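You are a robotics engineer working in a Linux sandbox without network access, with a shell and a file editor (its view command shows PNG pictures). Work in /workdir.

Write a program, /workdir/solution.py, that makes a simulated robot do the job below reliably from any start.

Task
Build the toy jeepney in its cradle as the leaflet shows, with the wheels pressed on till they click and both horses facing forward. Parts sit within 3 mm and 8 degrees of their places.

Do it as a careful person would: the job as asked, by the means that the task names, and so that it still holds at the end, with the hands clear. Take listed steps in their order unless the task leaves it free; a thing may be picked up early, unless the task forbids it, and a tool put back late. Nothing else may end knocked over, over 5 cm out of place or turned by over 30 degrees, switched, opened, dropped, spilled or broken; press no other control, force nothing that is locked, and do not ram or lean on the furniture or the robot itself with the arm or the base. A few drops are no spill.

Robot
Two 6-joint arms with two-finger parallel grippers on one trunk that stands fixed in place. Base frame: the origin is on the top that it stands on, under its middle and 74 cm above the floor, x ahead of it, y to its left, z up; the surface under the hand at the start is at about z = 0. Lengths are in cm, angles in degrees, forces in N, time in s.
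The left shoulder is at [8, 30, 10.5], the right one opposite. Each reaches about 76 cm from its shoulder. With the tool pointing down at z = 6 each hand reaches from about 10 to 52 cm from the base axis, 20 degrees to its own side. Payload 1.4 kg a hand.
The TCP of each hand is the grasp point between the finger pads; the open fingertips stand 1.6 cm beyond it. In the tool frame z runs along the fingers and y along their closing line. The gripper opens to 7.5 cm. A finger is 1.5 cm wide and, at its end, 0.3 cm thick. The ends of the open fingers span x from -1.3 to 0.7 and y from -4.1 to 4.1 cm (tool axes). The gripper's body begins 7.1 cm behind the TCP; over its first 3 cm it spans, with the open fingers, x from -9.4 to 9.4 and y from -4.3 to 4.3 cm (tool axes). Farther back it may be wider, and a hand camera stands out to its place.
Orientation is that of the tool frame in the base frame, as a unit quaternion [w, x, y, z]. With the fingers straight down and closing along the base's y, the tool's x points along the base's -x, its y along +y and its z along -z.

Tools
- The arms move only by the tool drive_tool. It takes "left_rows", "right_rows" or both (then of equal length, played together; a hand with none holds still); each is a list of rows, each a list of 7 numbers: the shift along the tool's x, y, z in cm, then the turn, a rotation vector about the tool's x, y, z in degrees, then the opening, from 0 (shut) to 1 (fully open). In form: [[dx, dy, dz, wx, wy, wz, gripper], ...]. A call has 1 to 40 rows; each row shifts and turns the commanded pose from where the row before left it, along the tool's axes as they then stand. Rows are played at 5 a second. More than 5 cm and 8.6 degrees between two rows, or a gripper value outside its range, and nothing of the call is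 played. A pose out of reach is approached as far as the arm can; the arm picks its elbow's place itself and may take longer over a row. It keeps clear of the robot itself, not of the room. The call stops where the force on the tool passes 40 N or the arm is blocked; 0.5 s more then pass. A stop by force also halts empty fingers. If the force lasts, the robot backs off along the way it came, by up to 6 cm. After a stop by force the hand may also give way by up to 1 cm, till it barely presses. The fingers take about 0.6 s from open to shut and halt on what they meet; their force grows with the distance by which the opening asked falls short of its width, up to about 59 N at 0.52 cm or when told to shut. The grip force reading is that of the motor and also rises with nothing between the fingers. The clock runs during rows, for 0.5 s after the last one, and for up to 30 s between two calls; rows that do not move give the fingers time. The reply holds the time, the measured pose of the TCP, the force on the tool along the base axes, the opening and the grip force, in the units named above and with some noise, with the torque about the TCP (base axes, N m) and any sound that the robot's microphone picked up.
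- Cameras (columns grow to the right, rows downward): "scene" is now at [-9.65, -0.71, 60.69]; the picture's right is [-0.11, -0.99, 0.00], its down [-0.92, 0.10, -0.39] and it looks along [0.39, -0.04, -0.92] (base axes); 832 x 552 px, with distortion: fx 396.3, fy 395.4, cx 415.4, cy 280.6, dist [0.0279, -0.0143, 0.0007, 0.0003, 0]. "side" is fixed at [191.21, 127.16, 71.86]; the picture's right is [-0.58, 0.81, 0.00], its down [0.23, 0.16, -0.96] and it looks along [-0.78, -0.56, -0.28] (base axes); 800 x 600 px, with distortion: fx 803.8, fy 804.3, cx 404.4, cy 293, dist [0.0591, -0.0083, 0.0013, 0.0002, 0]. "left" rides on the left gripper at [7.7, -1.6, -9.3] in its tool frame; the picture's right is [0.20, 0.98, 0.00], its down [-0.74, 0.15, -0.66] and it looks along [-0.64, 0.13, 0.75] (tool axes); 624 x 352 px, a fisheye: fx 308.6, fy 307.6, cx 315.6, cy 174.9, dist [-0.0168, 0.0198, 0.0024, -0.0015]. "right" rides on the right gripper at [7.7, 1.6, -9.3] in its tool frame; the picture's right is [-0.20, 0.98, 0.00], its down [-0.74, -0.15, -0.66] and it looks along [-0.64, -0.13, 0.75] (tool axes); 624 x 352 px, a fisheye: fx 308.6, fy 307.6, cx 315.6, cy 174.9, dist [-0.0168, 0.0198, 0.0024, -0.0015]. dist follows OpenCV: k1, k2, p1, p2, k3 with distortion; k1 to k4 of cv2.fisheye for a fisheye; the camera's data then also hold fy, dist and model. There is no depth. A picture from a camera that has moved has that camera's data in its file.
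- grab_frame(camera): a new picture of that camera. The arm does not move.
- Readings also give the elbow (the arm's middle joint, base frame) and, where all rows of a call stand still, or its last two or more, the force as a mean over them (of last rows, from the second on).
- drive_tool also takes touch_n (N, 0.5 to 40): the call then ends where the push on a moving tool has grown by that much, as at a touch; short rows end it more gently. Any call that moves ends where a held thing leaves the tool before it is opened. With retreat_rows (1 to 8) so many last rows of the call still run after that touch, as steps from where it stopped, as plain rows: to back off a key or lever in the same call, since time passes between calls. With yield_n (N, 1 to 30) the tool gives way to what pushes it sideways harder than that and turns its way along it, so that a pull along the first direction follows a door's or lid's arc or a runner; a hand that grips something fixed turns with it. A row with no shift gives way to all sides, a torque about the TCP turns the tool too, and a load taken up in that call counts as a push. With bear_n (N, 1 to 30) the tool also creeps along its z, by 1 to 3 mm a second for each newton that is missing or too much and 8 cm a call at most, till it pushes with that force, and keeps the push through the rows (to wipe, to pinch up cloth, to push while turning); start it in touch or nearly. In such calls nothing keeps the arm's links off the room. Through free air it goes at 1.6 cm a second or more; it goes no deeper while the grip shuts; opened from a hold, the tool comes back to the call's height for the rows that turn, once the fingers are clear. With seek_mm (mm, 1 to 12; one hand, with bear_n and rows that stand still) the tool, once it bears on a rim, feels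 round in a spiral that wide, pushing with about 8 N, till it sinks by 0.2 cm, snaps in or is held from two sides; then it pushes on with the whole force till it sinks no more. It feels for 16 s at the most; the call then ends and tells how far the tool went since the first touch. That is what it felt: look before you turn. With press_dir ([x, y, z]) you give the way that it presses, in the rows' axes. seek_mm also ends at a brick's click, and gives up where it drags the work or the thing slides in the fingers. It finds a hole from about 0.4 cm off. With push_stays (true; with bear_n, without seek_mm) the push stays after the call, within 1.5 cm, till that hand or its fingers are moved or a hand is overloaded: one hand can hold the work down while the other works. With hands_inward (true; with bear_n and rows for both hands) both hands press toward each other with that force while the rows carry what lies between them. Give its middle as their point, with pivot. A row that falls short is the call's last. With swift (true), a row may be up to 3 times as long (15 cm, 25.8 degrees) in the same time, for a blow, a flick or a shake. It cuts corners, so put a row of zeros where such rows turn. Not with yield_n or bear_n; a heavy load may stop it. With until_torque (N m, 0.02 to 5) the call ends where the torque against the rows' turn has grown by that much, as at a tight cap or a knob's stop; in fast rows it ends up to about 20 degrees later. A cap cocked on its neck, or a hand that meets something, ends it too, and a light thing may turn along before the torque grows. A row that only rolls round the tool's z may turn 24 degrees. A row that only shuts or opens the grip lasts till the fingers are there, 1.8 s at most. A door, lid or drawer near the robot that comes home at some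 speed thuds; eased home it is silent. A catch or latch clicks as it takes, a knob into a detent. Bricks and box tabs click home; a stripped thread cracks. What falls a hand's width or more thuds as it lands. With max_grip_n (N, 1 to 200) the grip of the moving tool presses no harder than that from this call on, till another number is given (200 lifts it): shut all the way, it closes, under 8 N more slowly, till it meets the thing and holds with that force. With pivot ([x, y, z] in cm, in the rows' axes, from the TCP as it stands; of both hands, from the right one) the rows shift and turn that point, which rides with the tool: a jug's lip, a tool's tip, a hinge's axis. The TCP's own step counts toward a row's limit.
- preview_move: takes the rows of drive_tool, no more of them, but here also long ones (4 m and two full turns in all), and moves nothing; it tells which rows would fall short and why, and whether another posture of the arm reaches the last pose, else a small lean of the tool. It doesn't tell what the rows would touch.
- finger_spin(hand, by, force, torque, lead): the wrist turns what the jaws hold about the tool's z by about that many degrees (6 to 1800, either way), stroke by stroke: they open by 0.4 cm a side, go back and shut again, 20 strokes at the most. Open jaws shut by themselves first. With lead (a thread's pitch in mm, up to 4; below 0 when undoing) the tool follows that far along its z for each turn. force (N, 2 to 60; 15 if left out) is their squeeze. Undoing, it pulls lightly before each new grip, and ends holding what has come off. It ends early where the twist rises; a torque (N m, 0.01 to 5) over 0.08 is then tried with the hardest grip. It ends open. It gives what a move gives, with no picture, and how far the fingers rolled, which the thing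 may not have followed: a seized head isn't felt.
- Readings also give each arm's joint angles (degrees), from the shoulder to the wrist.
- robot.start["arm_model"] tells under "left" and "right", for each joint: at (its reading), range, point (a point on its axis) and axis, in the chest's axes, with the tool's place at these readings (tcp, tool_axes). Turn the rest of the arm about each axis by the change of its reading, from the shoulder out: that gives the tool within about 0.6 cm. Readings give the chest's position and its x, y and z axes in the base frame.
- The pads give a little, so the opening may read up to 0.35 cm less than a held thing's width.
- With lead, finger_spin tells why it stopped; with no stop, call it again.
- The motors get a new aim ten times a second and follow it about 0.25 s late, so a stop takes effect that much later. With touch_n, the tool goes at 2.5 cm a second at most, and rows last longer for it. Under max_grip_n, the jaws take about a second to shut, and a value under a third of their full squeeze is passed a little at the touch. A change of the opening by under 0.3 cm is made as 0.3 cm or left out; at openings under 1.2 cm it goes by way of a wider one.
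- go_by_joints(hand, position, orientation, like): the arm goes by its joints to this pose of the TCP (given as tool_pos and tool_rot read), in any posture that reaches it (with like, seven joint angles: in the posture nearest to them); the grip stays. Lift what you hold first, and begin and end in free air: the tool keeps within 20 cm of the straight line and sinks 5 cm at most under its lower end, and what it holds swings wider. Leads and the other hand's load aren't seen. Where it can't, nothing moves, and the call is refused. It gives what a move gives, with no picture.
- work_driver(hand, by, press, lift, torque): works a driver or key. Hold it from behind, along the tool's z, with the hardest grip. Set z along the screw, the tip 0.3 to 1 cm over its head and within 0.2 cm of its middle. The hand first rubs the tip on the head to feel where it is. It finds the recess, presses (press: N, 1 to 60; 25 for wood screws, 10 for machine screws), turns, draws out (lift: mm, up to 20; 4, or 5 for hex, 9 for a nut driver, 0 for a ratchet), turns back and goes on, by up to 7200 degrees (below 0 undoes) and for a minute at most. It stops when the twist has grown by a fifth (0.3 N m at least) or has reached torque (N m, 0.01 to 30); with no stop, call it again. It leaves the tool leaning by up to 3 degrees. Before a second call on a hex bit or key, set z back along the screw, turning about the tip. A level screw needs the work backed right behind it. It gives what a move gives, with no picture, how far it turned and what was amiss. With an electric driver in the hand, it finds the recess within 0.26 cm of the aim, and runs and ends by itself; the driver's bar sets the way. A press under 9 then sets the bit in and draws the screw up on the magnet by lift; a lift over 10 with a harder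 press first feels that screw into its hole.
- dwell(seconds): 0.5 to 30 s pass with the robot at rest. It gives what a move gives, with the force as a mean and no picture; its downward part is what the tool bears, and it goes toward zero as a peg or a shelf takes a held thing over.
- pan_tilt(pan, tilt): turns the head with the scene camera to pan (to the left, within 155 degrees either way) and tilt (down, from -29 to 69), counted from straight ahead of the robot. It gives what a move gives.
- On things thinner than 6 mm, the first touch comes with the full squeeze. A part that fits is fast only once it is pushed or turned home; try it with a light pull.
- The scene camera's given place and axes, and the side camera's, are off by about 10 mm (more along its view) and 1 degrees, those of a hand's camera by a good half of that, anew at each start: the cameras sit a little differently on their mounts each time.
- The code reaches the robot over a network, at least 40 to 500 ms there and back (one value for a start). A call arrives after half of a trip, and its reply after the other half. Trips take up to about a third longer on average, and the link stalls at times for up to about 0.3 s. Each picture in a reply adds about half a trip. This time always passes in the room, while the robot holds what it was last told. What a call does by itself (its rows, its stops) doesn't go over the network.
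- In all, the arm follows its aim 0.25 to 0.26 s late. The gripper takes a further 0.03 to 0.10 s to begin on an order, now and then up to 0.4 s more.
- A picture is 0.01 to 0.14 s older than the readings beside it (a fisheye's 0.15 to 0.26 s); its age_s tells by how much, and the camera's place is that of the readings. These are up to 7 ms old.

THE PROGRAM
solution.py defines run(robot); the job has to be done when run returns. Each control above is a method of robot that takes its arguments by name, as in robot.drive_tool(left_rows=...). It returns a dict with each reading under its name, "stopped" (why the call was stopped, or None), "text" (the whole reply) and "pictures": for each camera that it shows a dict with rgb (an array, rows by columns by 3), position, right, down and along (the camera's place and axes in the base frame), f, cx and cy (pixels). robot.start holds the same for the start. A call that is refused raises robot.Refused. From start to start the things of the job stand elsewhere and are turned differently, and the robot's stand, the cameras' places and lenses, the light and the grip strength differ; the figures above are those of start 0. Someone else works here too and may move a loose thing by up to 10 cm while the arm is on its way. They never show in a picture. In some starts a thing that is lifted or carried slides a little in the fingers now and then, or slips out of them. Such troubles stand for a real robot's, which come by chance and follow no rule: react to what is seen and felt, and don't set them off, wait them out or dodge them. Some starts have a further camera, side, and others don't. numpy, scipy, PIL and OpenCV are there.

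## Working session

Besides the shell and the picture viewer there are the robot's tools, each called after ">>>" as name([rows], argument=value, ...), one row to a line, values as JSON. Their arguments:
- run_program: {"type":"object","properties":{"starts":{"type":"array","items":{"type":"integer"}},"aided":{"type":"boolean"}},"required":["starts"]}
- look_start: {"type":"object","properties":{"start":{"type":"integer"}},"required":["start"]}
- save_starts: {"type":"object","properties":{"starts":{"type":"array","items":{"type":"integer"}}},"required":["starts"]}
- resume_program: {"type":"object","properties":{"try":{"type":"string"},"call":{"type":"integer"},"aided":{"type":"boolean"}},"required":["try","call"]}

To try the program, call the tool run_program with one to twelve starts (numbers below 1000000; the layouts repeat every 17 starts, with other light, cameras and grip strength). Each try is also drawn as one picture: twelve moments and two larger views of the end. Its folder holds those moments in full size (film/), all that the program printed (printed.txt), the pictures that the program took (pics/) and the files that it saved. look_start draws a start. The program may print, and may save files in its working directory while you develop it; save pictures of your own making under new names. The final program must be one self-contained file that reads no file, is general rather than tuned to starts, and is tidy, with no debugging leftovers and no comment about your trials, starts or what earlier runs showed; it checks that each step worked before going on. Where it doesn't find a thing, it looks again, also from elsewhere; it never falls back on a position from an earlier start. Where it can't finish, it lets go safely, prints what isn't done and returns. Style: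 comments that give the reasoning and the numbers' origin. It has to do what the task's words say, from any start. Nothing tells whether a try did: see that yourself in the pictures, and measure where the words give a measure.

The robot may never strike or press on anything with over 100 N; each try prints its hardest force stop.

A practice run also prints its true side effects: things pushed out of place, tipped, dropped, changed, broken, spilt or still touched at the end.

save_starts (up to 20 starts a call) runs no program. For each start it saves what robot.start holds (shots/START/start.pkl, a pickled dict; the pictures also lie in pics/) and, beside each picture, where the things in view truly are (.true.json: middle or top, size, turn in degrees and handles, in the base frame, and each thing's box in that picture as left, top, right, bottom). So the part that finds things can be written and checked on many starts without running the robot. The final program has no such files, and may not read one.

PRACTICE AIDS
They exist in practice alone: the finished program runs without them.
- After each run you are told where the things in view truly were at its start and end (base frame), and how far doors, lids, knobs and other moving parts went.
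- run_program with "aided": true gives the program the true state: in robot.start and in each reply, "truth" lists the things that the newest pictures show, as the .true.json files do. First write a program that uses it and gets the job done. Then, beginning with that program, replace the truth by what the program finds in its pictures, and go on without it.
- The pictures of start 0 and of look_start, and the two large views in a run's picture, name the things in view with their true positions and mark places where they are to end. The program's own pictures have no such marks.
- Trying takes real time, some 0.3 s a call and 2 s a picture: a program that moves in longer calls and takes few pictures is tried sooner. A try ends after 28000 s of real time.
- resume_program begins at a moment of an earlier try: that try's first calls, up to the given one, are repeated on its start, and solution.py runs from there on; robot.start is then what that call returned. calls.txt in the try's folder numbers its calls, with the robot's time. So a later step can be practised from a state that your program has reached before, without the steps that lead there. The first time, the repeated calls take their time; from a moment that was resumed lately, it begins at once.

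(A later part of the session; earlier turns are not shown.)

```bash
cd /workdir; cat src/g_plan.py src/h_arm.py src/d_arm.py
```

```text
# ----------------------------------------------------------------------------------------------
# Room to move. The arm is a set of balls, and paths are sought among postures that keep clear.
# ----------------------------------------------------------------------------------------------
FAR = 4.0                           # clearances beyond this are of no interest
FOLDS = np.array([(0, 85, 78), (-20, 90, 80), (-37, 104, 82)]) * DEG     # shoulder, elbow, pitch; the hand is high
RANDOM = np.random.default_rng(0)
# The leaflet stands at the table's back edge; the wall rises there.
# Till the leaflet is found, all the room behind the jeepney is shunned.
WALL_BEHIND = Shape([box(11, 60, -150, 150, 0, 100, ANY)])
BEHIND_JEEPNEY = Shape([prism([(17, 0), (60, 0), (60, 28), (31, 28)], 1, -32, 26, ANY), box(37, 60, -150, 150, 0, 100, ANY)])


def finger_section(z):
    """The back edge (x) and the inner and outer faces (y) of the hull round a finger."""
    return [np.interp(-z, (-1.6, 6.0), ends) for ends in ((-0.8, -9.8), (0, 0.2), (0.29, 2.4))]


@functools.lru_cache(maxsize=64)
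def hand_balls(width, camera_side):
    """Rows of (x, y, z, radius) in the tool frame. The farther from the tips, the more to spare."""
    balls = []
    for z in (1.45, 1.05, 0.6, 0.1, -0.5, -1.2, -2.0, -3.0, -4.1, -5.4):
        back, inner, outer = finger_section(z)
        r = (outer - inner) / 2
        balls += [(x, s * (width / 2 + inner + r), z, r + 0.04 * (1.45 - z)) for s in SIDES
                  for x in np.linspace(back + 1.8 * r, 0.54 - r, 3 if z > -2.5 else 4)]
    slides = max(4.3, width / 2 + 2.6) - 1.2
    balls += [(x, y, -7.2, 1.7) for x in (-8.6, -5.9, -3.2, -0.5) for y in np.linspace(-slides, slides, 4)]
    balls += [(x, y, -8.6, 1.8) for x in (-8.1, -0.5) for y in (-3.1, 0, 3.1)]
    balls += [(-4.4, 0, z, 3.6) for z in (-11, -14, -17, -20)]
    balls += [(x, camera_side * (x + 1.5) / 5.8, -12.1 + 0.23 * x, 1.0) for x in (0.5, 2.3, 4.1, 5.9)]
    return np.array(balls + [(8.4, camera_side * 1.7, -10.2, 1.7), (8.9, camera_side * 1.8, -11.2, 1.9)])


def arm_balls(hand, q, width, load=None):
    """Centres (postures x balls x 3) and radii of the whole arm; `load` is points in the tool frame."""
    T, joints, swing_axis = hand.links.forward(q + hand.bias(hand.q))
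    balls = hand_balls(round(width, 1), np.sign(hand.camera.local[1, 3]))
    if load is not None:
        balls = np.vstack([balls, np.c_[load, np.zeros(len(load))]])
    centres = [balls[:, :3] @ T[:, :3, :3].transpose(0, 2, 1) + T[:, None, :3, 3],
               joints[:, 3:] + np.array([4, 7.5])[:, None] * swing_axis[:, None]]
    for link, shares in enumerate([(0.6, 0.8, 1), (0.2, 0.4, 0.6, 0.8, 1)]):
        centres.append(joints[:, link, None] + np.array(shares)[:, None] * np.diff(joints, axis=1)[:, link, None])
    return apply(twist(hand.errors[12:18]), np.concatenate(centres, 1)), np.r_[balls[:, 3], 3.8, 3.8, [5.0] * 8]


def gaps(P, radii, bodies):
    """How far balls stay from the bodies."""
    gap = np.full(len(P), FAR)
    lo, hi = P.min(0) - FAR - radii.max(), P.max(0) + FAR + radii.max()
    for shape, T in bodies:
        centre = apply(T, shape.centre)
        if (centre + shape.radius < lo).any() or (centre - shape.radius > hi).any():
            continue
        local = apply(inv(T), P)
        outside = np.abs(local - shape.centre) - (shape.hi.max(0) - shape.centre)
        near = np.flatnonzero(np.maximum(np.maximum(outside[:, 0], outside[:, 1]), outside[:, 2]) - radii < gap)
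        for part in np.array_split(near, len(near) // 4000 + 1):
            gap[part] = np.minimum(gap[part], shape.distance(local[part]) - radii[part])
    return gap


class Space:
    """Where one arm may go at this opening, with the thing that it holds, among the other things."""

    def __init__(self, world, hand, width, without=(), other_parked=False):
        held = [t for t in world.things if t.known and t.chain[0].holder is hand and t.chain[0] not in without]
        self.hand, self.width = hand, width
        self.load = np.vstack([apply(inv(hand.pose) @ t.pose, t.shape.skin) for t in held]) if held else None
        self.bodies = world.obstacles([*without, *held])
        self.bodies += [(shape, t.pose) for kind, shape in (("leaflet", WALL_BEHIND), ("chassis", BEHIND_JEEPNEY))
                        for t in world.things if t.placed and t.kind == kind][:1]
        other = next(h for h in world.hands.values() if h is not hand)
        centres, radii = arm_balls(other, (other.parking if other_parked else other.q)[None], OPEN)
        self.other = cKDTree(centres[0, radii > 0.9])

    def clearance(self, q):
        centres, radii = arm_balls(self.hand, np.atleast_2d(q), self.width, self.load)
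        gap = gaps(centres.reshape(-1, 3), np.tile(radii, len(centres)), self.bodies).reshape(len(centres), -1)
        big = radii > 0.9
        to_other = self.other.query(centres[:, big], distance_upper_bound=15)[0] - radii[big] - 7
        return np.c_[gap, to_other, centres[..., 2] - radii].min(1)

    def postures_near(self, poses):
        """Postures for the poses; a joint that would pass its limit stays short of it."""
        links = self.hand.links
        return np.clip(self.hand.postures(np.array(poses))[0], links.low + 0.04, links.high - 0.04)

    def exits(self, q):
        """Postures through which to leave q: raised, drawn back along the fingers, or folded up."""
        T = self.hand.pose_at(q)
        inward = unit((self.hand.links.foot - T[:3, 3]) * (1, 1, 0))
        poses = [shift(up * UP + back * inward) @ T for up in (2.5, 6, 11) for back in (0, up / 2)]
        poses += [T @ shift(0, 0, -back) for back in (4, 9)]
        return [*self.postures_near(poses), *(np.r_[q[0], fold, 0, q[5]] for fold in FOLDS)]

    def side_exits(self, q):
        """More of them: raised to any side, or folded up with the hand rolled."""
        sides = [(np.cos(a), np.sin(a), 2) for a in np.arange(0, 360, 60) * DEG]
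        poses = [shift(np.multiply(side, far)) @ self.hand.pose_at(q) for side in sides for far in (1.2, 3.5)]
        return [*self.postures_near(poses), *(np.r_[q[0], fold, 0, roll * DEG] for fold in FOLDS for roll in (-90, 0, 90))]

    def route(self, start, goal, margin):
        """Postures close together from start to goal, and their clearances; None if there is no way.
        Near either end, the margin shrinks to what that end has."""
        ends = np.array([start, goal])
        at_ends, places = self.clearance(ends), self.hand.links.forward(ends)[0][:, :3, 3]

        @functools.lru_cache(maxsize=None)
        def leg(i, j):
            q = np.linspace(nodes[i], nodes[j], int(cost[i, j] / 1.5) + 2)
            away = np.linalg.norm(self.hand.links.forward(q)[0][:, None, :3, 3] - places, axis=2)
            need = np.minimum(margin, (at_ends - 0.1 + 0.2 * away).min(1))
            if self.hand.links.room(q).min() < min(0, self.hand.links.room(ends).min()) - 0.01:
                return None
            if (self.clearance(q[::4]) < need[::4]).any():
                return None
            clear = self.clearance(q)
            return (q, clear) if (clear >= need).all() else None

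        nodes = ends
        for exits in (self.exits, self.side_exits, lambda q: np.repeat(self.exits(q), 3, 0) + RANDOM.normal(0, 0.3, (33, 6))):
            more = np.vstack([exits(q) for q in ends])
            more = more[(self.hand.links.room(more) > 0.02) & (self.clearance(more) > min(margin, at_ends.min() - 0.1))]
            nodes = np.vstack([nodes, more])
            leg.cache_clear()
            cost = np.linalg.norm((nodes[:, None] - nodes) * (45, 45, 35, 25, 20, 15), axis=2) + 2
            while True:
                total, before = dijkstra(cost, indices=1, return_predecessors=True)
                if np.isinf(total[0]):
                    break
                i, legs = 0, []
                while i != 1 and leg(i, before[i]):
                    legs.append(leg(i, before[i]))
                    i = before[i]
                if i == 1:
                    return [np.concatenate(part) for part in zip(*legs)]
                cost[i, before[i]] = cost[before[i], i] = np.inf
        return None


# ----------------------------------------------------------------------------------------------
# Driving an arm.
# ----------------------------------------------------------------------------------------------
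STAND_OFF = 4.5     # cm along the fingers from which a grip is begun, and to which the hand leaves


class Setback(Exception):
    """A step did not work out; the caller looks again and makes a new plan."""


class Impasse(Setback):
    """There is no plan to be made."""


class Misfit(Setback):
    """A part does not go into its seat."""


def between_poses(A, B, cm, degrees):
    """Poses from A (left out) to B in a straight line, in steps no greater than these."""
    step = untwist(inv(A) @ B)
    count = int(max(np.linalg.norm(step[:3]) / cm, np.linalg.norm(step[3:]) / (degrees * DEG))) + 1
    return [A @ twist(step * (k + 1) / count) for k in range(count)]


class Arm:
    """Rows move the commanded pose, which is not read back: it is reckoned here."""
    GIVE = np.array([0.2, 0.2, 0.2, 3.0, 3.0, 3.0]) * DEG / 100     # how the joints yield, per N cm

    def __init__(self, robot, world, hand):
        self.robot, self.world, self.hand, self.name = robot, world, hand, hand.name
        self.clicks = 0
        self.read(robot.start)
        self.command, self.opening, self.held_width = self.reading, OPEN, 0

    def read(self, reply):
        self.reply, self.reading = reply, quaternion_pose(reply, self.name)
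        self.q, self.width = self.hand.links.inverse(self.reading)[0][0], reply[self.name + "_width"]
        self.clicks += "heard: snap" in reply["text"]
        self.to_present()

    def to_present(self):
        self.hand.stand_at(self.q, self.width)

    @property
    def load(self):
        return next((thing for thing in self.world.things if thing.known and thing.holder is self.hand), None)

    @property
    def force(self):
        return np.array(self.reply[self.name + "_ft_force"])

    @property
    def lead(self):
        """The step from the reading to the command; it makes up for the joints' sag and friction."""
        return untwist(inv(self.reading) @ self.command)

    def in_free_air(self):
        """Here the lead is small. If it seems great, a stop has put the reckoning off."""
        if np.linalg.norm(self.lead / spread(1.5, 3)) > 1:
            self.command = self.reading

    def play(self, poses):
        """One row for each pose (of the readings), and a row at rest. True if it was cut short."""
        path = [self.command]
        for T in [*poses, None]:
            path += between_poses(path[-1], path[-1] if T is None else T, 4.95, 8.5)
        steps = [untwist(inv(A) @ B) for A, B in zip(path, path[1:])]
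        rows = [[*map(float, np.r_[step[:3], step[3:] / DEG]), float(self.opening / OPEN)] for step in steps]
        for k in range(0, len(rows), 40):
            try:
                self.read(self.robot.drive_tool(**{self.name + "_rows": rows[k:k + 40]}))
            except self.robot.Refused as refusal:
                raise Setback(f"a move was refused ({refusal})") from refusal
            stopped = self.reply["stopped"] or "out of reach" in self.reply["text"]
            self.command = self.reading if stopped else path[min(k + 40, len(rows))]
            trace("play", self, rows[k:k + 40], {})
            if self.load and self.width < self.held_width / 2:
                self.load.fall()
                raise Setback("a part slipped out of the fingers")
            if stopped:
                return True
        return False

    def open_to(self, width):
        self.opening = min(width, OPEN)
        self.play([self.command])

    def command_for(self, T, lead):
        q, room = self.hand.posture(T)
        if room < -2 * DEG:
            raise Setback("out of reach")
        return self.hand.links.forward(q)[0][0] @ twist(lead)

    def line_to(self, T, pace, start=None):
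        """Commands that lead straight to a true pose at `pace` cm a row, keeping the present lead."""
        return between_poses(self.command if start is None else start, self.command_for(T, self.lead), pace, 4 * pace)

    def glide(self, T, pace=1.0):
        return self.play(self.line_to(T, pace))

    def stood_off(self, T):
        """The pose drawn back along the fingers, as far as the joints allow."""
        poses = [T @ shift(0, 0, -share * STAND_OFF) for share in (1, 0.75, 0.5)]
        return next((X for X in poses if self.hand.posture(X)[1] > 0.5 * DEG), poses[-1])

    def let_go(self, width):
        """Opens and draws back. A row that only opens lasts till the fingers are open."""
        self.opening = min(width, OPEN)
        self.play([self.command, *self.line_to(self.stood_off(self.hand.pose), 0.8)])

    def miss(self, T):
        """How far (cm) the fingers are from a true pose; a turn counts at 5 cm of lever."""
        step = untwist(inv(self.hand.pose) @ T)
        return np.linalg.norm(step[:3]) + 5 * np.linalg.norm(step[3:])

    def settle(self, T, within=0.08):
        """Friction leaves the arm up to 2 mm short; a second or third go makes that up."""
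        for _ in range(3):
            if self.miss(T) > within and self.glide(T):
                raise Setback("the arm was stopped")

    def leading(self, command, force, step=np.zeros(6)):
        """The command, changed so that the pads push harder by `force` (N, base axes) and the tool
        makes a small `step`. The wrist yields by some 10 degrees under 25 N: it has to lead by that."""
        links, force = self.hand.links, self.reading[:3, :3].T @ force
        by_joint = links.jacobian(self.q)
        lead = np.linalg.solve(by_joint, step) + self.GIVE * (by_joint.T @ np.r_[force, np.cross(PAD, force)])
        return links.forward(links.inverse(command)[0][0] + lead)[0][0]

    def lean(self, newtons, way, unloaded):
        """Pushes with this force along `way`, and brings the tool back to the line and the attitude
        of the reading `unloaded`. One call gets most of the way there."""
        gone = (apply(self.reading, PAD) - apply(unloaded, PAD)) @ way
        more = (newtons + way @ self.force) * way
        goal = self.leading(self.command, more, untwist(inv(self.reading) @ shift(gone * way) @ unloaded))
        return self.play(between_poses(self.command, goal, 0.7, 2.5))

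    def relax(self):
        """Takes the command's lead back, so that the tool no longer pushes."""
        self.play(between_poses(self.command, self.reading, 1.6, 5))

    def travel(self, goal, opening=None):
        """Goes to a posture by a free way, the slower the nearer it passes things."""
        widest = max(self.width, opening or 0)
        space = Space(self.world, self.hand, widest)
        found = space.route(self.q, goal, 1.2) or space.route(self.q, goal, 0.4)
        if found is None:
            raise Setback("no free way")
        q, clear = found
        T = self.hand.links.forward(q)[0]
        lengths = np.linalg.norm(np.diff(T[:, :3, 3], axis=0), axis=1)
        angles = Rotation.from_matrix(T[:-1, :3, :3].transpose(0, 2, 1) @ T[1:, :3, :3]).magnitude()
        pace = np.clip(0.3 + 0.2 * np.minimum(clear[:-1], clear[1:]), 0.3, 1)
        rows = np.r_[0, np.cumsum(np.maximum(lengths / 4.6, angles / (7.8 * DEG)) / pace + 1e-6)]
        marks = np.linspace(0, rows[-1], int(rows[-1]) + 2)[1:]
        self.opening = self.opening if opening is None else min(opening, OPEN)
        if self.play(self.hand.links.forward(np.stack([np.interp(marks, rows, joint) for joint in q.T], 1))[0]):
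            raise Setback("the arm was stopped")
        self.in_free_air()

    def shoot(self):
        self.in_free_air()
        reply = self.robot.grab_frame(camera=self.name)
        self.clicks += "heard: snap" in reply["text"]
        return Shot(self.hand, self.q, self.width, View(reply["pictures"][self.name], self.hand.tints))


# ----------------------------------------------------------------------------------------------
# Kinematics. Joints here are (slew, shoulder, elbow, pitch, swing, roll), alike for both arms,
# with swing 0 for a straight wrist. The lengths are those of robot.start["arm_model"].
# ----------------------------------------------------------------------------------------------
SHOULDER, UPPER_ARM, WRIST = (2.0, 10.5), 26.4, 7.4
FOREARM, FOREARM_RISE = np.hypot(24.5, 6.0), np.arctan2(6.0, 24.5)
WRIST_IN_TOOL = np.array([-4.41, 0, -16.63])
LEVEL_TOOL = np.array([[0.0, 0, 1], [0, 1, 0], [-1, 0, 0]])


def turns(axis, angles):
    R = np.zeros((len(angles), 3, 3))
    i, j = (axis + 1) % 3, (axis + 2) % 3
    R[:, axis, axis] = 1
    R[:, i, i] = R[:, j, j] = np.cos(angles)
    R[:, j, i], R[:, i, j] = np.sin(angles), -np.sin(angles)
    return R


class Linkage:
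    """Forward and inverse kinematics of one arm, for many postures at once."""

    def __init__(self, model):
        used = [0, 1, 3, 4, 5, 6]
        self.foot = np.r_[model["point"][0][:2], 0.0]
        spans = np.array(model["range"])[used] - np.array([0, 0, 0, 0, 90, 0])[:, None]
        spans[0] *= model["axis"][0][2]
        self.low, self.high = np.sort(spans * DEG, axis=1).T

    def forward(self, q):
        """Tool poses; the places of shoulder, elbow, pitch joint and wrist; the swing axis."""
        q = np.atleast_2d(q)
        slew = turns(2, q[:, 0])
        forearm, pitch = q[:, 1] + q[:, 2] - np.pi / 2 - FOREARM_RISE, q[:, 1:4].sum(1) - np.pi / 2
        joints = [self.foot + slew @ np.array([SHOULDER[0], 0, SHOULDER[1]])]
        for length, dip in ((UPPER_ARM, q[:, 1] - np.pi / 2), (FOREARM, forearm), (WRIST, pitch)):
            link = slew @ turns(1, dip)
            joints.append(joints[-1] + length * link[:, :, 0])
        T = np.tile(np.eye(4), (len(q), 1, 1))
        T[:, :3, :3] = link @ turns(2, q[:, 4]) @ turns(0, q[:, 5]) @ LEVEL_TOOL
        T[:, :3, 3] = joints[-1] - T[:, :3, :3] @ WRIST_IN_TOOL
        return T, np.stack(joints, 1), link[:, :, 2]

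    def inverse(self, T, bias=0):
        """Joint readings for tool poses, if the joints stand `bias` beyond them; and their room."""
        T = np.reshape(T, (-1, 4, 4))
        w = T[:, :3, 3] + T[:, :3, :3] @ WRIST_IN_TOOL - self.foot
        middle = (self.low[0] + self.high[0]) / 2
        slew = (np.arctan2(w[:, 1], w[:, 0]) - middle + np.pi) % (2 * np.pi) + middle - np.pi
        R = turns(2, -slew) @ T[:, :3, :3] @ LEVEL_TOOL.T
        pitch, swing = np.arctan2(-R[:, 2, 0], R[:, 0, 0]), np.arcsin(np.clip(R[:, 1, 0], -1, 1))
        roll = np.arctan2(-R[:, 1, 2], R[:, 1, 1])
        out = np.hypot(w[:, 0], w[:, 1]) - WRIST * np.cos(pitch) - SHOULDER[0]
        up = w[:, 2] + WRIST * np.sin(pitch) - SHOULDER[1]
        cos_bend = (out ** 2 + up ** 2 - UPPER_ARM ** 2 - FOREARM ** 2) / (2 * UPPER_ARM * FOREARM)
        bend = np.arccos(np.clip(cos_bend, -1, 1))
        shoulder = np.arctan2(out, up) - np.arctan2(FOREARM * np.sin(bend), UPPER_ARM + FOREARM * np.cos(bend))
        elbow = bend + FOREARM_RISE
        q = np.c_[slew, shoulder, elbow, pitch + np.pi / 2 - shoulder - elbow, swing, roll]
        return q - bias, np.where(np.abs(cos_bend) < 1, self.room(q - bias), -1)

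    def jacobian(self, q):
        """How the tool moves, in its own axes, with each joint."""
        nearby = self.forward(q + 1e-4 * np.eye(7, 6, -1))[0]
        steps = inv(nearby[0]) @ nearby[1:] * 1e4
        return np.c_[steps[:, :3, 3], steps[:, [2, 0, 1], [1, 2, 0]]].T

    def room(self, q):
        """Distance (rad) from the limits. A straight elbow counts as one, and so does a wrist within
        7 cm of the slew axis, where small steps of the tool ask for great ones of that joint."""
        forearm, pitch = q[:, 1] + q[:, 2] - FOREARM_RISE, q[:, 1:4].sum(1)
        out = SHOULDER[0] + UPPER_ARM * np.sin(q[:, 1]) + FOREARM * np.sin(forearm) + WRIST * np.sin(pitch)
        return np.c_[q - self.low, self.high - q, (q[:, 2] - FOREARM_RISE) / 3, (out - 7) / 15].min(1)
```

```bash
cd /workdir; cat src/i_grips.py src/j_planner.py
```

```text
# ----------------------------------------------------------------------------------------------
# Grips. A grip is the tool's pose in a part's frame. Grips that differ only by a turn under
# which the part looks the same form a family: any member may take it and any other set it down.
# ----------------------------------------------------------------------------------------------
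def off_centre(spot, axis, offsets, cost):
    """Spots to either side, for a part that lies flat: the tips then stay above the table. They
    stand 0.7 cm beyond the spot, and 1 cm at a slant."""
    return [(np.add(spot, side * by * np.eye(3)[axis]), cost + by) for side in SIDES for by in offsets]


# Per kind: closing axis, width there, and pairs of (where the pads go, extra cost).
FACES = {
    "wheel": [(0, 4.36, [((0, 0.15, 0), 0), *off_centre((0, 0, 0), 1, [0.5], 0.5)])],
    "bench": [(1, 1.5, [((0, 0, 1.65), 0), ((-2.2, 0, 1.65), 0.5), ((-4.2, 0, 1.65), 1.5), ((-3.5, 0, 0.9), 2)])],
    "bonnet": [(1, 5.46, [((0, 0, 2.2), 0), ((-2, 0, 2.3), 0.7), ((2, 0, 2.3), 0.7)])],
    "roof": [(1, 3.86, [((1.3, 0, 2.15), 0), ((-1.2, 0, 2.15), 0.3)])],
    "panel": [(1, 0.66, [((x, 0, 5.0), (x / 5) ** 2) for x in (0, -3.6, 3.6, -6.6, 6.6)])],
    "windscreen": [(0, 0.66, [((0, y, 5.0), abs(y) / 4) for y in (0, -2.3, 2.3)]), (1, 6.06, [((0, 0, 4.6), 0.8)])],
    "sign": [(0, 0.66, [((0, 0, 1.7), 0)]), (1, 5.12, [((0, 0, 1.7), 0.8)])],
    "horse": [(1, 0.58, [((-0.05, 0, 1.95), 0), ((-0.9, 0, 2.6), 1.0)])],
}
# More of them for a part that has tumbled.
EDGES = {
    "bench": [(2, 2.12, off_centre((-3.5, 0, 1.06), 1, [0.35], 2) + off_centre((0, 0, 1.06), 1, [0.35], 1.5))],
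    "panel": [(2, 6.17, off_centre((-4.5, 0, 3.08), 1, [0.55, 0.8], 2.5) + off_centre((4.5, 0, 3.08), 1, [0.55, 0.8], 2.5))],
    "windscreen": [(1, 6.06, off_centre((0, 0, 3.2), 0, [0.55, 0.8], 2.5))],
    "sign": [(1, 5.12, off_centre((0, 0, 1.7), 0, [0.55, 0.8], 2.5))],
    "horse": [(0, 2.47, off_centre((0.18, 0, 1.7), 1, [0.55, 0.8], 4))],
}
SPARE_TO_TAKE, SPARE_TO_LEAVE = 1.2, 0.7    # cm that the fingers open beyond the part's width
LIFT = 1.5 * UP     # frees a part from any slot or peg, with 0.7 cm to spare

# A place for a part: its pose in a holder's frame (None: the table), and the shift that frees it.
Seat = collections.namedtuple("Seat", "holder local way_out")


def seat_pose(seat):
    return seat.local if seat.holder is None else seat.holder.pose @ seat.local


def way_out_of(seat):
    return seat.way_out if seat.holder is None else seat.holder.pose[:3, :3] @ seat.way_out


def same_looking_turns(kind):
    if kind == "wheel":
        return np.array([pose(rot([0, a, 0])) for a in np.arange(0, 360, 15) * DEG])
    return np.array([np.eye(4)] + [flat(0, 0, np.pi)] * (kind in ("bench", "sign")))


@functools.lru_cache(maxsize=None)
def grips_on(kind, tumbled):
    """Rows of (pose, width, extra cost), for every tilt at which the hand keeps clear of the part."""
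    rows = []
    for (axis, width, spots), sign in itertools.product(FACES[kind] + EDGES.get(kind, []) * tumbled, SIDES):
        closing, fingers = sign * np.eye(3)[axis], np.eye(3)[axis - 1]
        balls = hand_balls(round(min(width + 0.6, OPEN), 1), 0)
        for (spot, cost), tilt in itertools.product(spots, np.arange(0, 360, 10) * DEG):
            T = pose(np.c_[np.cross(closing, fingers), closing, fingers] @ rot([0, tilt, 0]), spot) @ shift(-PAD)
            if (SHAPES[kind].distance(apply(T, balls[:, :3])) > balls[:, 3] - 0.05).all():
                rows.append((T, width, cost))
    return rows


class Grips:
    """All grips on a part, family after family; if it is in a hand, that grip comes first."""

    def __init__(self, part):
        rows = [(inv(part.local), part.holder.width, 0)] if isinstance(part.holder, Hand) else []
        poses, widths, costs = map(np.array, zip(*rows, *grips_on(part.kind, part.tumbled)))
        turns = same_looking_turns(part.kind)
        self.size, self.pose = len(turns), (turns @ poses[:, None]).reshape(-1, 4, 4)
        self.width, self.cost = np.repeat(widths, self.size), np.repeat(costs, self.size)

    def keep_clear_of(self, riders):
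        """Makes those grips dear at which the hand would touch what stands on the part."""
        for rider, k in itertools.product(riders, range(len(self.pose))):
            balls = hand_balls(round(min(self.width[k] + SPARE_TO_TAKE, OPEN), 1), 0)
            self.cost[k] += 20 * (gaps(apply(self.pose[k], balls[:, :3]), balls[:, 3], [(rider.shape, rider.local)]).min() < 0.3)

    def best_in_family(self, costs):
        """For each grip (last axis), the least cost among the members of its family."""
        return np.repeat(costs.reshape(*costs.shape[:-1], -1, self.size).min(-1), self.size, axis=-1)


def skewed(X, lean, turn, below):
    """For tool poses X, the step that leans the closing line and turns it about the upright, about
    points that lie `below` the pads."""
    up, steps = X[:, 2, :3], np.tile(np.eye(4), (len(X), 1, 1))
    leaned, pivot = Rotation.from_rotvec(lean * DEG * np.cross(up, (0, 1, 0))), PAD - below[:, None] * up
    turned = Rotation.from_rotvec(turn * DEG * up) * leaned
    steps[:, :3, :3], steps[:, :3, 3] = turned.as_matrix(), pivot - turned.apply(pivot)
    return steps


def straddles(shape, T, opening):
    """Whether the open fingers can come to the pose T, in a part's frame, without touching it."""
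    balls = hand_balls(round(opening, 1), 0)
    balls = np.vstack([balls[balls[:, 2] > -5] - (0, 0, back, 0) for back in (0, 1.5)])
    return (shape.distance(apply(T, balls[:, :3])) - balls[:, 3]).min() > 0.2


def pose_costs(space, X, openings, way_out):
    """The cost (inf: impossible) of working at tool poses X: the hand has to come and go along its
    fingers at that opening, and to make the shift `way_out`. Upright and roomy is cheap."""
    cost, openings = np.full(len(X), np.inf), np.minimum(np.broadcast_to(openings, len(X)), OPEN)
    hand, possible = space.hand, X[:, 2, 2] < -0.3
    for space.width in np.unique(openings[possible]):
        i = np.flatnonzero(possible & (openings == space.width))
        clear, room = np.full(len(X), FAR), np.full(len(X), np.inf)
        for back, out in ((0, 0), (STAND_OFF / 2, 0), (0, 1), (STAND_OFF, 0)):
            q, to_limits = hand.postures(shift(out * way_out) @ X[i] @ shift(0, 0, -back))
            room[i] = np.minimum(room[i], to_limits)
            if back < STAND_OFF:        # at a pinch, half the stand-off will do
                i, q = i[to_limits > 1 * DEG], q[to_limits > 1 * DEG]
            if len(i):
                clear[i] = np.minimum(clear[i], space.clearance(q))
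            i = i[clear[i] > 0]
        cost[i] = 2 * (np.arccos(np.clip(-X[i, 2, 2], -1, 1)) ** 2 + ramp(room[i], 12 * DEG, 0) ** 2 +
                       ramp(clear[i], 0.6, 0) ** 2)
    return cost


# ----------------------------------------------------------------------------------------------
# Planning the next move of a part: straight to its seat, or by way of one or two stops, where
# it gets another grip or another hand. Costs are in about the risk of a tilt of 40 degrees.
# ----------------------------------------------------------------------------------------------
Move = collections.namedtuple("Move", "cost part hand grip width skew opening seat")

# Beyond the reach of a square grip, the fingers may close askew: the part then leans over and turns
# on the spot (degrees) into line with the pads. A slot lets it lean, but its board would turn too.
SKEWS = sorted((abs(lean) / 4 + abs(turn) / 8, lean, turn)
               for lean in (0, -8, 8, -16, 16) for turn in (0, -5, 5, -10, 10, -20, 20, -30, 30, -45, 45))
TURN_IN_SLOT, STOP_COST = 10, 5
SIGHT = np.array([-0.6, 0, 0.8])        # from the hand's camera to the pads, in the tool frame
# The cost of standing a part upright on the table, where it may tip over.
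TOP_HEAVY = {"wheel": 4, "panel": 4, "windscreen": 4, "horse": 3}


class Planner:
    def __init__(self, world, part, without=(), keep_off=(), failed=()):
        """`without` are things taken to be gone; stops are to be far from the places `keep_off`;
        grips and stops like those of the `failed` moves are dearer."""
        self.world, self.part, self.without, self.keep_off = world, part, [part, *without], keep_off
        self.grips, self.hands = Grips(part), list(world.hands.values())
        self.spaces = [Space(world, hand, OPEN, self.without, other_parked=True) for hand in self.hands]
        self.grips.keep_clear_of([thing for thing in world.things if thing.known and thing.holder is part])
        self.take, self.skew, self.opening = map(np.array, zip(*map(self.takes, self.spaces)))
        self.shunned, self.failed = np.zeros(self.take.shape), [move for move in failed if move.part is part]
        for move in self.failed:
            unlike = np.linalg.norm((self.grips.pose - move.grip) * (3, 3, 3, 1), axis=(1, 2))
            self.shunned[self.hands.index(move.hand)] += 4 * ramp(unlike, 3, 1)
        if not isinstance(part.holder, Hand):
            self.take, self.shunned = self.take + self.shunned, 0

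    def costs(self, space, T, spare=SPARE_TO_TAKE, way_out=LIFT):
        return pose_costs(space, T @ self.grips.pose, self.grips.width + spare, way_out)

    def takes(self, space):
        """For each grip, the cost of taking the part where it is, and the skew and opening for that."""
        grips, part = self.grips, self.part
        cost, skews, openings = np.full(len(grips.cost), np.inf), grips.pose.copy(), grips.width.copy()
        if isinstance(part.holder, Hand):
            cost[0] = 0 if part.holder is space.hand else np.inf
            return cost, skews, openings
        X = part.pose @ grips.pose
        # In a slot, the part has to lean about its foot, or it would push the board along.
        lever = (X[:, 2] @ np.r_[PAD, 1] - part.pose[2, 3] - 0.4) * (part.holder is not None)
        for extra, lean, turn in SKEWS[:1] if part.kind == "wheel" else SKEWS:
            if part.holder is not None:
                extra += abs(turn) / 3 if abs(turn) <= TURN_IN_SLOT else np.inf
            # What costs much more than the best take can't win, not even if it spares a stop.
            i = np.flatnonzero((np.minimum(cost, cost.min() + STOP_COST + 3) > extra + grips.cost) & (X[:, 2, 2] < -0.3))
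            if len(i):
                skew = skewed(X[i], lean, turn, lever[i])
                spare = SPARE_TO_TAKE + np.hypot(lean, turn) / 14 + np.round(2 * lever[i] * np.sin(abs(lean) * DEG), 1)
                opening = np.minimum(grips.width[i] + spare, OPEN)
                new = extra + grips.cost[i] + pose_costs(space, X[i] @ skew, opening, LIFT)
                for k in np.flatnonzero(new < cost[i]):
                    if not extra or straddles(part.shape, grips.pose[i[k]] @ skew[k], opening[k]):
                        cost[i[k]], skews[i[k]], openings[i[k]] = new[k], skew[k], opening[k]
        return cost, skews, openings

    def leaves(self, seat):
        """For each hand and grip, the cost of setting the part into the seat."""
        strays = [(thing.shape, thing.pose) for thing in self.world.things
                  if thing.known and thing.holder is None and thing not in self.without and thing.kind in FACES]
        swept = np.vstack([apply(shift(out * way_out_of(seat)) @ seat_pose(seat), self.part.shape.skin) for out in (0, 0.7, 1.4)])
        if gaps(swept, np.zeros(len(swept)), strays).min() < 0.6:
            return np.full(self.take.shape, np.inf)
        return self.grips.best_in_family(self.poor_view(seat) + np.array([
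            self.costs(space, seat_pose(seat), SPARE_TO_LEAVE, way_out_of(seat)) for space in self.spaces]))

    def poor_view(self, seat):
        """A camera that looks level can't tell how far the part is from a slot or a peg below it.
        That is worst for a bench, which has to meet two pegs at once."""
        sight = (seat_pose(seat) @ self.grips.pose)[:, 2, :3] @ SIGHT
        weight = 0 if seat.holder is None else {"wheel": 0, "bench": 10}.get(self.part.kind, 5)
        return weight * ramp(-sight, 0.5, 0.1)

    def best(self, total, seat):
        h, k = np.unravel_index(total.argmin(), total.shape)
        return Move(total[h, k], self.part, self.hands[h], self.grips.pose[k], self.grips.width[k],
                    self.skew[h, k], self.opening[h, k], seat)

    def next_move(self, seat):
        leave = self.leaves(seat)
        direct = self.best(self.take + self.shunned + leave, seat)
        if direct.cost < STOP_COST + 2 or np.isinf(leave.min()):
            return direct
        return min(direct, self.to_stop(leave), key=lambda move: move.cost)

    def to_stop(self, leave=0):
        """The best move to a stop, if it costs `leave` to finish with each hand and grip."""
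        move = self.best(self.take + np.inf, None)
        for crowded in (False, True):
            if np.isinf(move.cost) and np.isfinite(self.take.min()):
                move = self.to_one_of(self.slot_stops() + self.table_stops(crowded), leave)
        return move

    def to_one_of(self, stops, leave):
        """Stops on the table are first rated as if it were bare, and in full only once they seem best."""
        if not stops:
            return self.best(self.take + np.inf, None)
        stops, extra = [stop for stop, _ in stops], STOP_COST + np.array([cost for _, cost in stops], float)
        for move in self.failed:
            extra += [2 * (np.linalg.norm((seat_pose(stop) - seat_pose(move.seat))[:3, 3]) < 2) for stop in stops]
        bare = [Space(self.world, hand, OPEN, self.world.things, other_parked=True) for hand in self.hands]

        def rate(stop, spaces):
            return [self.costs(space, seat_pose(stop)) for space in spaces]
        exact = np.array([stop.holder is not None for stop in stops])
        work = np.array([rate(stop, self.spaces if full else bare) for stop, full in zip(stops, exact)], np.float32)
        unseen = np.array([[self.poor_view(stop)] for stop in stops], np.float32)
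        while True:
            down, up = self.grips.best_in_family(work + unseen), work + self.grips.cost
            last = extra + (up + leave).min((1, 2))
            onward = np.minimum(last, extra + (up + (down + last[:, None, None]).min(0)).min((1, 2)))
            total = self.take + down + onward[:, None, None]
            k = total.min((1, 2)).argmin()
            if exact[k] or np.isinf(total[k].min()):
                return self.best(total[k], stops[k])
            work[k], exact[k] = rate(stops[k], self.spaces), True

    def wanted_free(self, place):
        return any(np.linalg.norm(place[:2] - spot[:2]) < 10 + self.part.shape.radius for spot in self.keep_off)

    def slot_stops(self):
        """Empty slots in the boards, either way round. All are as wide, so a panel also stands on end
        in a windscreen's, and a horse stands in any."""
        kind, stops = self.part.kind, []
        for board in (thing for thing in self.world.things if thing.known and thing.kind.endswith("board")):
            others = [(thing.shape, thing.pose) for thing in self.world.things
                      if thing.known and thing not in (board, self.part)]
            for slot_kind, T, _ in board_slots(1 if board.kind == "left board" else -1):
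                ways = [np.eye(4)] * (slot_kind == kind)
                if (slot_kind, kind) == ("windscreen", "panel"):
                    ways = [flat(0, 0, np.pi / 2) @ resting(kind, (0, turn, 0)) for turn in (-90, 90)]
                if kind == "horse" and slot_kind in ("windscreen", "sign", "panel"):
                    ways = [flat(0, 0, np.pi / 2 * (slot_kind != "panel"))]
                place = apply(board.pose @ T, [(0, 0, 0.5)])
                if gaps(place, np.zeros(1), others)[0] > 0.8 and not self.wanted_free(place[0]):
                    stops += [(Seat(board, T @ flat(0, 0, yaw) @ way, LIFT), 1) for way in ways for yaw in (0, np.pi)]
        return stops

    def stances(self):
        """The ways of leaving the part on the table, with their costs. One that has tumbled may have
        to be turned over by stages; and at a pinch it is let go of just as it hangs, from close above."""
        part = self.part
        turns = [((0, 0, 0), TOP_HEAVY.get(part.kind, 0))] + [((0, 90, 0), 3)] * (part.kind == "bench")
        if part.kind == "wheel" or part.tumbled:
            turns += [(turn, 1) for turn in TUMBLED.get(part.kind, ())]
        stances = [(resting(part.kind, turn), cost) for turn, cost in turns]
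        if isinstance(part.holder, Hand):
            hanging = rotvec(rot([0, np.pi, 0]) @ part.local[:3, :3]) / DEG
            stances.append((shift(0.6 * UP) @ resting(part.kind, hanging), 15))
        return stances

    def table_stops(self, crowded):
        """Poses on bare table, in the best spots for each hand and for both together. On a crowded
        table more spots are tried, and with less room round them."""
        world, bodies, kind = self.world, self.world.bodies([self.part]), self.part.kind
        spots = np.array([(x, y, 1.0) for x in np.arange(-30, 70, 2) for y in np.arange(-50, 100, 2)])
        spots = spots[world.on_table(spots, 3) & (gaps(spots, np.zeros(len(spots)), bodies) > 2.5)]
        spots = spots[[not self.wanted_free(spot) for spot in spots]]
        elbow_room = cKDTree(np.vstack([apply(T, shape.skin) for shape, T in bodies])).query(spots)[0]
        # A hand works best 25 to 42 cm from its foot, and in front of the head's pole.
        awkward = np.array([np.maximum(np.abs(np.linalg.norm(spots - hand.links.foot, axis=1) - 33.5) - 8.5, 0)
                            for hand in self.hands]) + np.maximum(5 - spots[:, 0], 0)
        chosen = []
        for weights, count in (((0.5, 0), 5), ((0.5, 0.5), 16 if crowded else 3)):
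            merit = np.minimum(elbow_room, 12) - weights @ awkward
            for _ in range(min(count, len(spots))):
                chosen.append(merit.argmax())
                merit[np.linalg.norm(spots - spots[chosen[-1]], axis=1) < 5] -= 3
        skin, yaws = self.part.shape.skin[::3], np.arange(0, 360, 24) * DEG

        def comes_down_freely(T):
            swept = np.vstack([apply(T, skin) + up * UP for up in (0, 3.5)])
            return gaps(swept, np.zeros(len(swept)), bodies).min() > (1 if crowded else 2)
        poses = [(flat(*spots[k, :2], yaw) @ stance, cost) for k in set(chosen) for stance, cost in self.stances()
                 for yaw in (yaws[:1] if kind == "wheel" and abs(stance[2, 1]) > 0.99 else yaws)]
        return [(Seat(None, T, LIFT), cost) for T, cost in poses if comes_down_freely(T)]


# ----------------------------------------------------------------------------------------------
# A part beyond the reach of any grip is drawn nearer. With the hand rolled on its side and nearly
# level, the shut fingers reach 7 cm farther than a grip does. On a flat top they would only slide,
# as they rub no harder than the table: their sloping underside has to lie on a far edge.
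# ----------------------------------------------------------------------------------------------
CELL, CELLS = 0.2, 45       # height maps: cm a cell, and cells to either side of the part's middle
GRID = np.stack(np.meshgrid(*[np.arange(-CELLS, CELLS + 1) * CELL] * 2, 0, indexing="ij"), -1)[:, :, 0]


def height_map(shape, T):
    rays = unit(GRID.reshape(-1, 3) - 1000 * UP)
    depth = shape.cast(apply(inv(T), 1000 * UP), rays @ T[:3, :3])[0]
    return np.maximum(1000 + depth * rays[:, 2], 0).reshape(GRID.shape[:2])


def resting_heights(heights, R):
    """Over each cell: the height of the tool point at which the shut fingers, turned by R, touch
    the part, and where (x, y) they touch it."""
    ring = np.concatenate([np.linspace(a, b, 25) for a, b in itertools.pairwise([(0, -1), (0, 1), (1, 1), (1, -1), (0, -1)])])
    points = np.vstack([np.c_[0.54 + (back - 0.54) * ring[:, 0], outer * ring[:, 1], np.full(len(ring), z)] @ R.T
                        for z in np.arange(1.6, -3, -0.08) for back, _, outer in [finger_section(z)]])
    points = points[np.argsort(points[:, 2])]
    cells, lowest = np.unique(np.rint(points[:, :2] / CELL).astype(int), axis=0, return_index=True)
    padded, n = np.pad(heights, CELLS), len(heights)
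    touching = np.array([padded[i:i + n, j:j + n] - z for (i, j), z in zip(cells + CELLS, points[lowest, 2])], np.float32)
    return touching.max(0), GRID[..., :2] + cells[touching.argmax(0)] * CELL


def chance_of_holding(resting_at, contact, way):
    """For each cell, the chance that the part follows a pull along `way`. The fingers should rise
    squarely along the pull, also if they come down 0.4 cm off, should have no drop beside them, and
    should pull in line with the part's middle. The weights come from a friction model of the parts."""
    slope = np.stack(np.gradient(cv2.blur(resting_at, (3, 3)), CELL), -1)
    rise = slope @ way
    square = rise / (np.linalg.norm(slope, axis=2) + 1e-6)
    merit = (1.3 * square + minimum_filter(square, 5).clip(0, 1) + 3 * minimum_filter(rise, 5).clip(0, 0.25)
             - 1.4 * np.minimum(resting_at - minimum_filter(resting_at, 5), 1)
             - 0.45 * np.abs(contact @ (way[1], -way[0])) - 0.3 * np.maximum(contact @ way, 0))
    return ((minimum_filter(rise, 3) > 0.12) & (minimum_filter(square, 3) > 0.4)) / (1 + np.exp(0.2 - merit))


def plan_drag(world, hand, part, tried):
    """How many cm nearer the part is likely to come, the tool's pose in the part's frame, and the
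    shift to make. It shuns the spots (part's frame) that have been `tried`."""
    middle = apply(part.pose, part.shape.centre)
    frame = flat(*middle[:2], np.arctan2(*(middle - hand.links.foot)[1::-1]))     # x points away from the arm
    heights, skin = height_map(part.shape, inv(frame) @ part.pose), apply(part.pose, part.shape.skin)
    pulls = []
    for turn in np.arange(-60, 61, 15) * DEG:
        way = -np.array([np.cos(turn), np.sin(turn), 0])
        free = [gaps(skin + cm * frame[:3, :3] @ way, np.zeros(len(skin)), world.obstacles([part])).min() > 0.8
                for cm in range(2, 10)]
        length = 1 + np.argmin([*free, False])
        pulls += [length * way] * int(length > 2)
    fresh = np.ones(heights.shape)
    for spot in tried:
        fresh *= 1 - 0.4 * ramp(np.linalg.norm((GRID - apply(inv(frame) @ part.pose, spot))[..., :2], axis=2), 2.5, 1)
    options = []
    for tilt, roll in itertools.product(range(50, 76, 5), (-105, -90, -75, -60, -30, 0, 30, 60, 75, 90, 105)):
        R = hand.links.forward([0, 0, np.pi / 2, (90 - tilt) * DEG, 0, roll * DEG])[0][0, :3, :3]
        resting_at, contact = resting_heights(heights, R)
        for pull in pulls:
            gain = -pull[0] * chance_of_holding(resting_at, contact, unit(pull[:2])) * fresh
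            i, j = np.nonzero(gain > 0.5)
            X = np.tile(pose(R), (len(i), 1, 1))
            X[:, :3, 3] = np.c_[GRID[i, j, :2], resting_at[i, j]]
            room = hand.postures(shift(1.5 * UP) @ frame @ X)[1]
            gain = gain[i, j] * (1 - 0.25 * ramp(room, 8 * DEG, 0)) * (room > 2 * DEG)
            options += [(gain[k], frame @ X[k], frame[:3, :3] @ pull) for k in np.argsort(-gain)[:6:2] if gain[k]]
    space, balls = Space(world, hand, 0, [part], other_parked=True), hand_balls(0, 0)
    for gain, X, pull in sorted(options, key=lambda option: -option[0]):
        q, room = hand.postures(np.array([shift(share * pull) @ X for share in np.linspace(0, 1, 6)]))
        lies_on_it = gaps(apply(shift(0.3 * UP) @ X, balls[:, :3]), balls[:, 3], [(part.shape, part.pose)]).min() < 0
        if room.min() > 1 * DEG and space.clearance(q).min() > 0.45 and not lies_on_it:
            return gain, inv(part.pose) @ X, pull
    return 0, None, None
```

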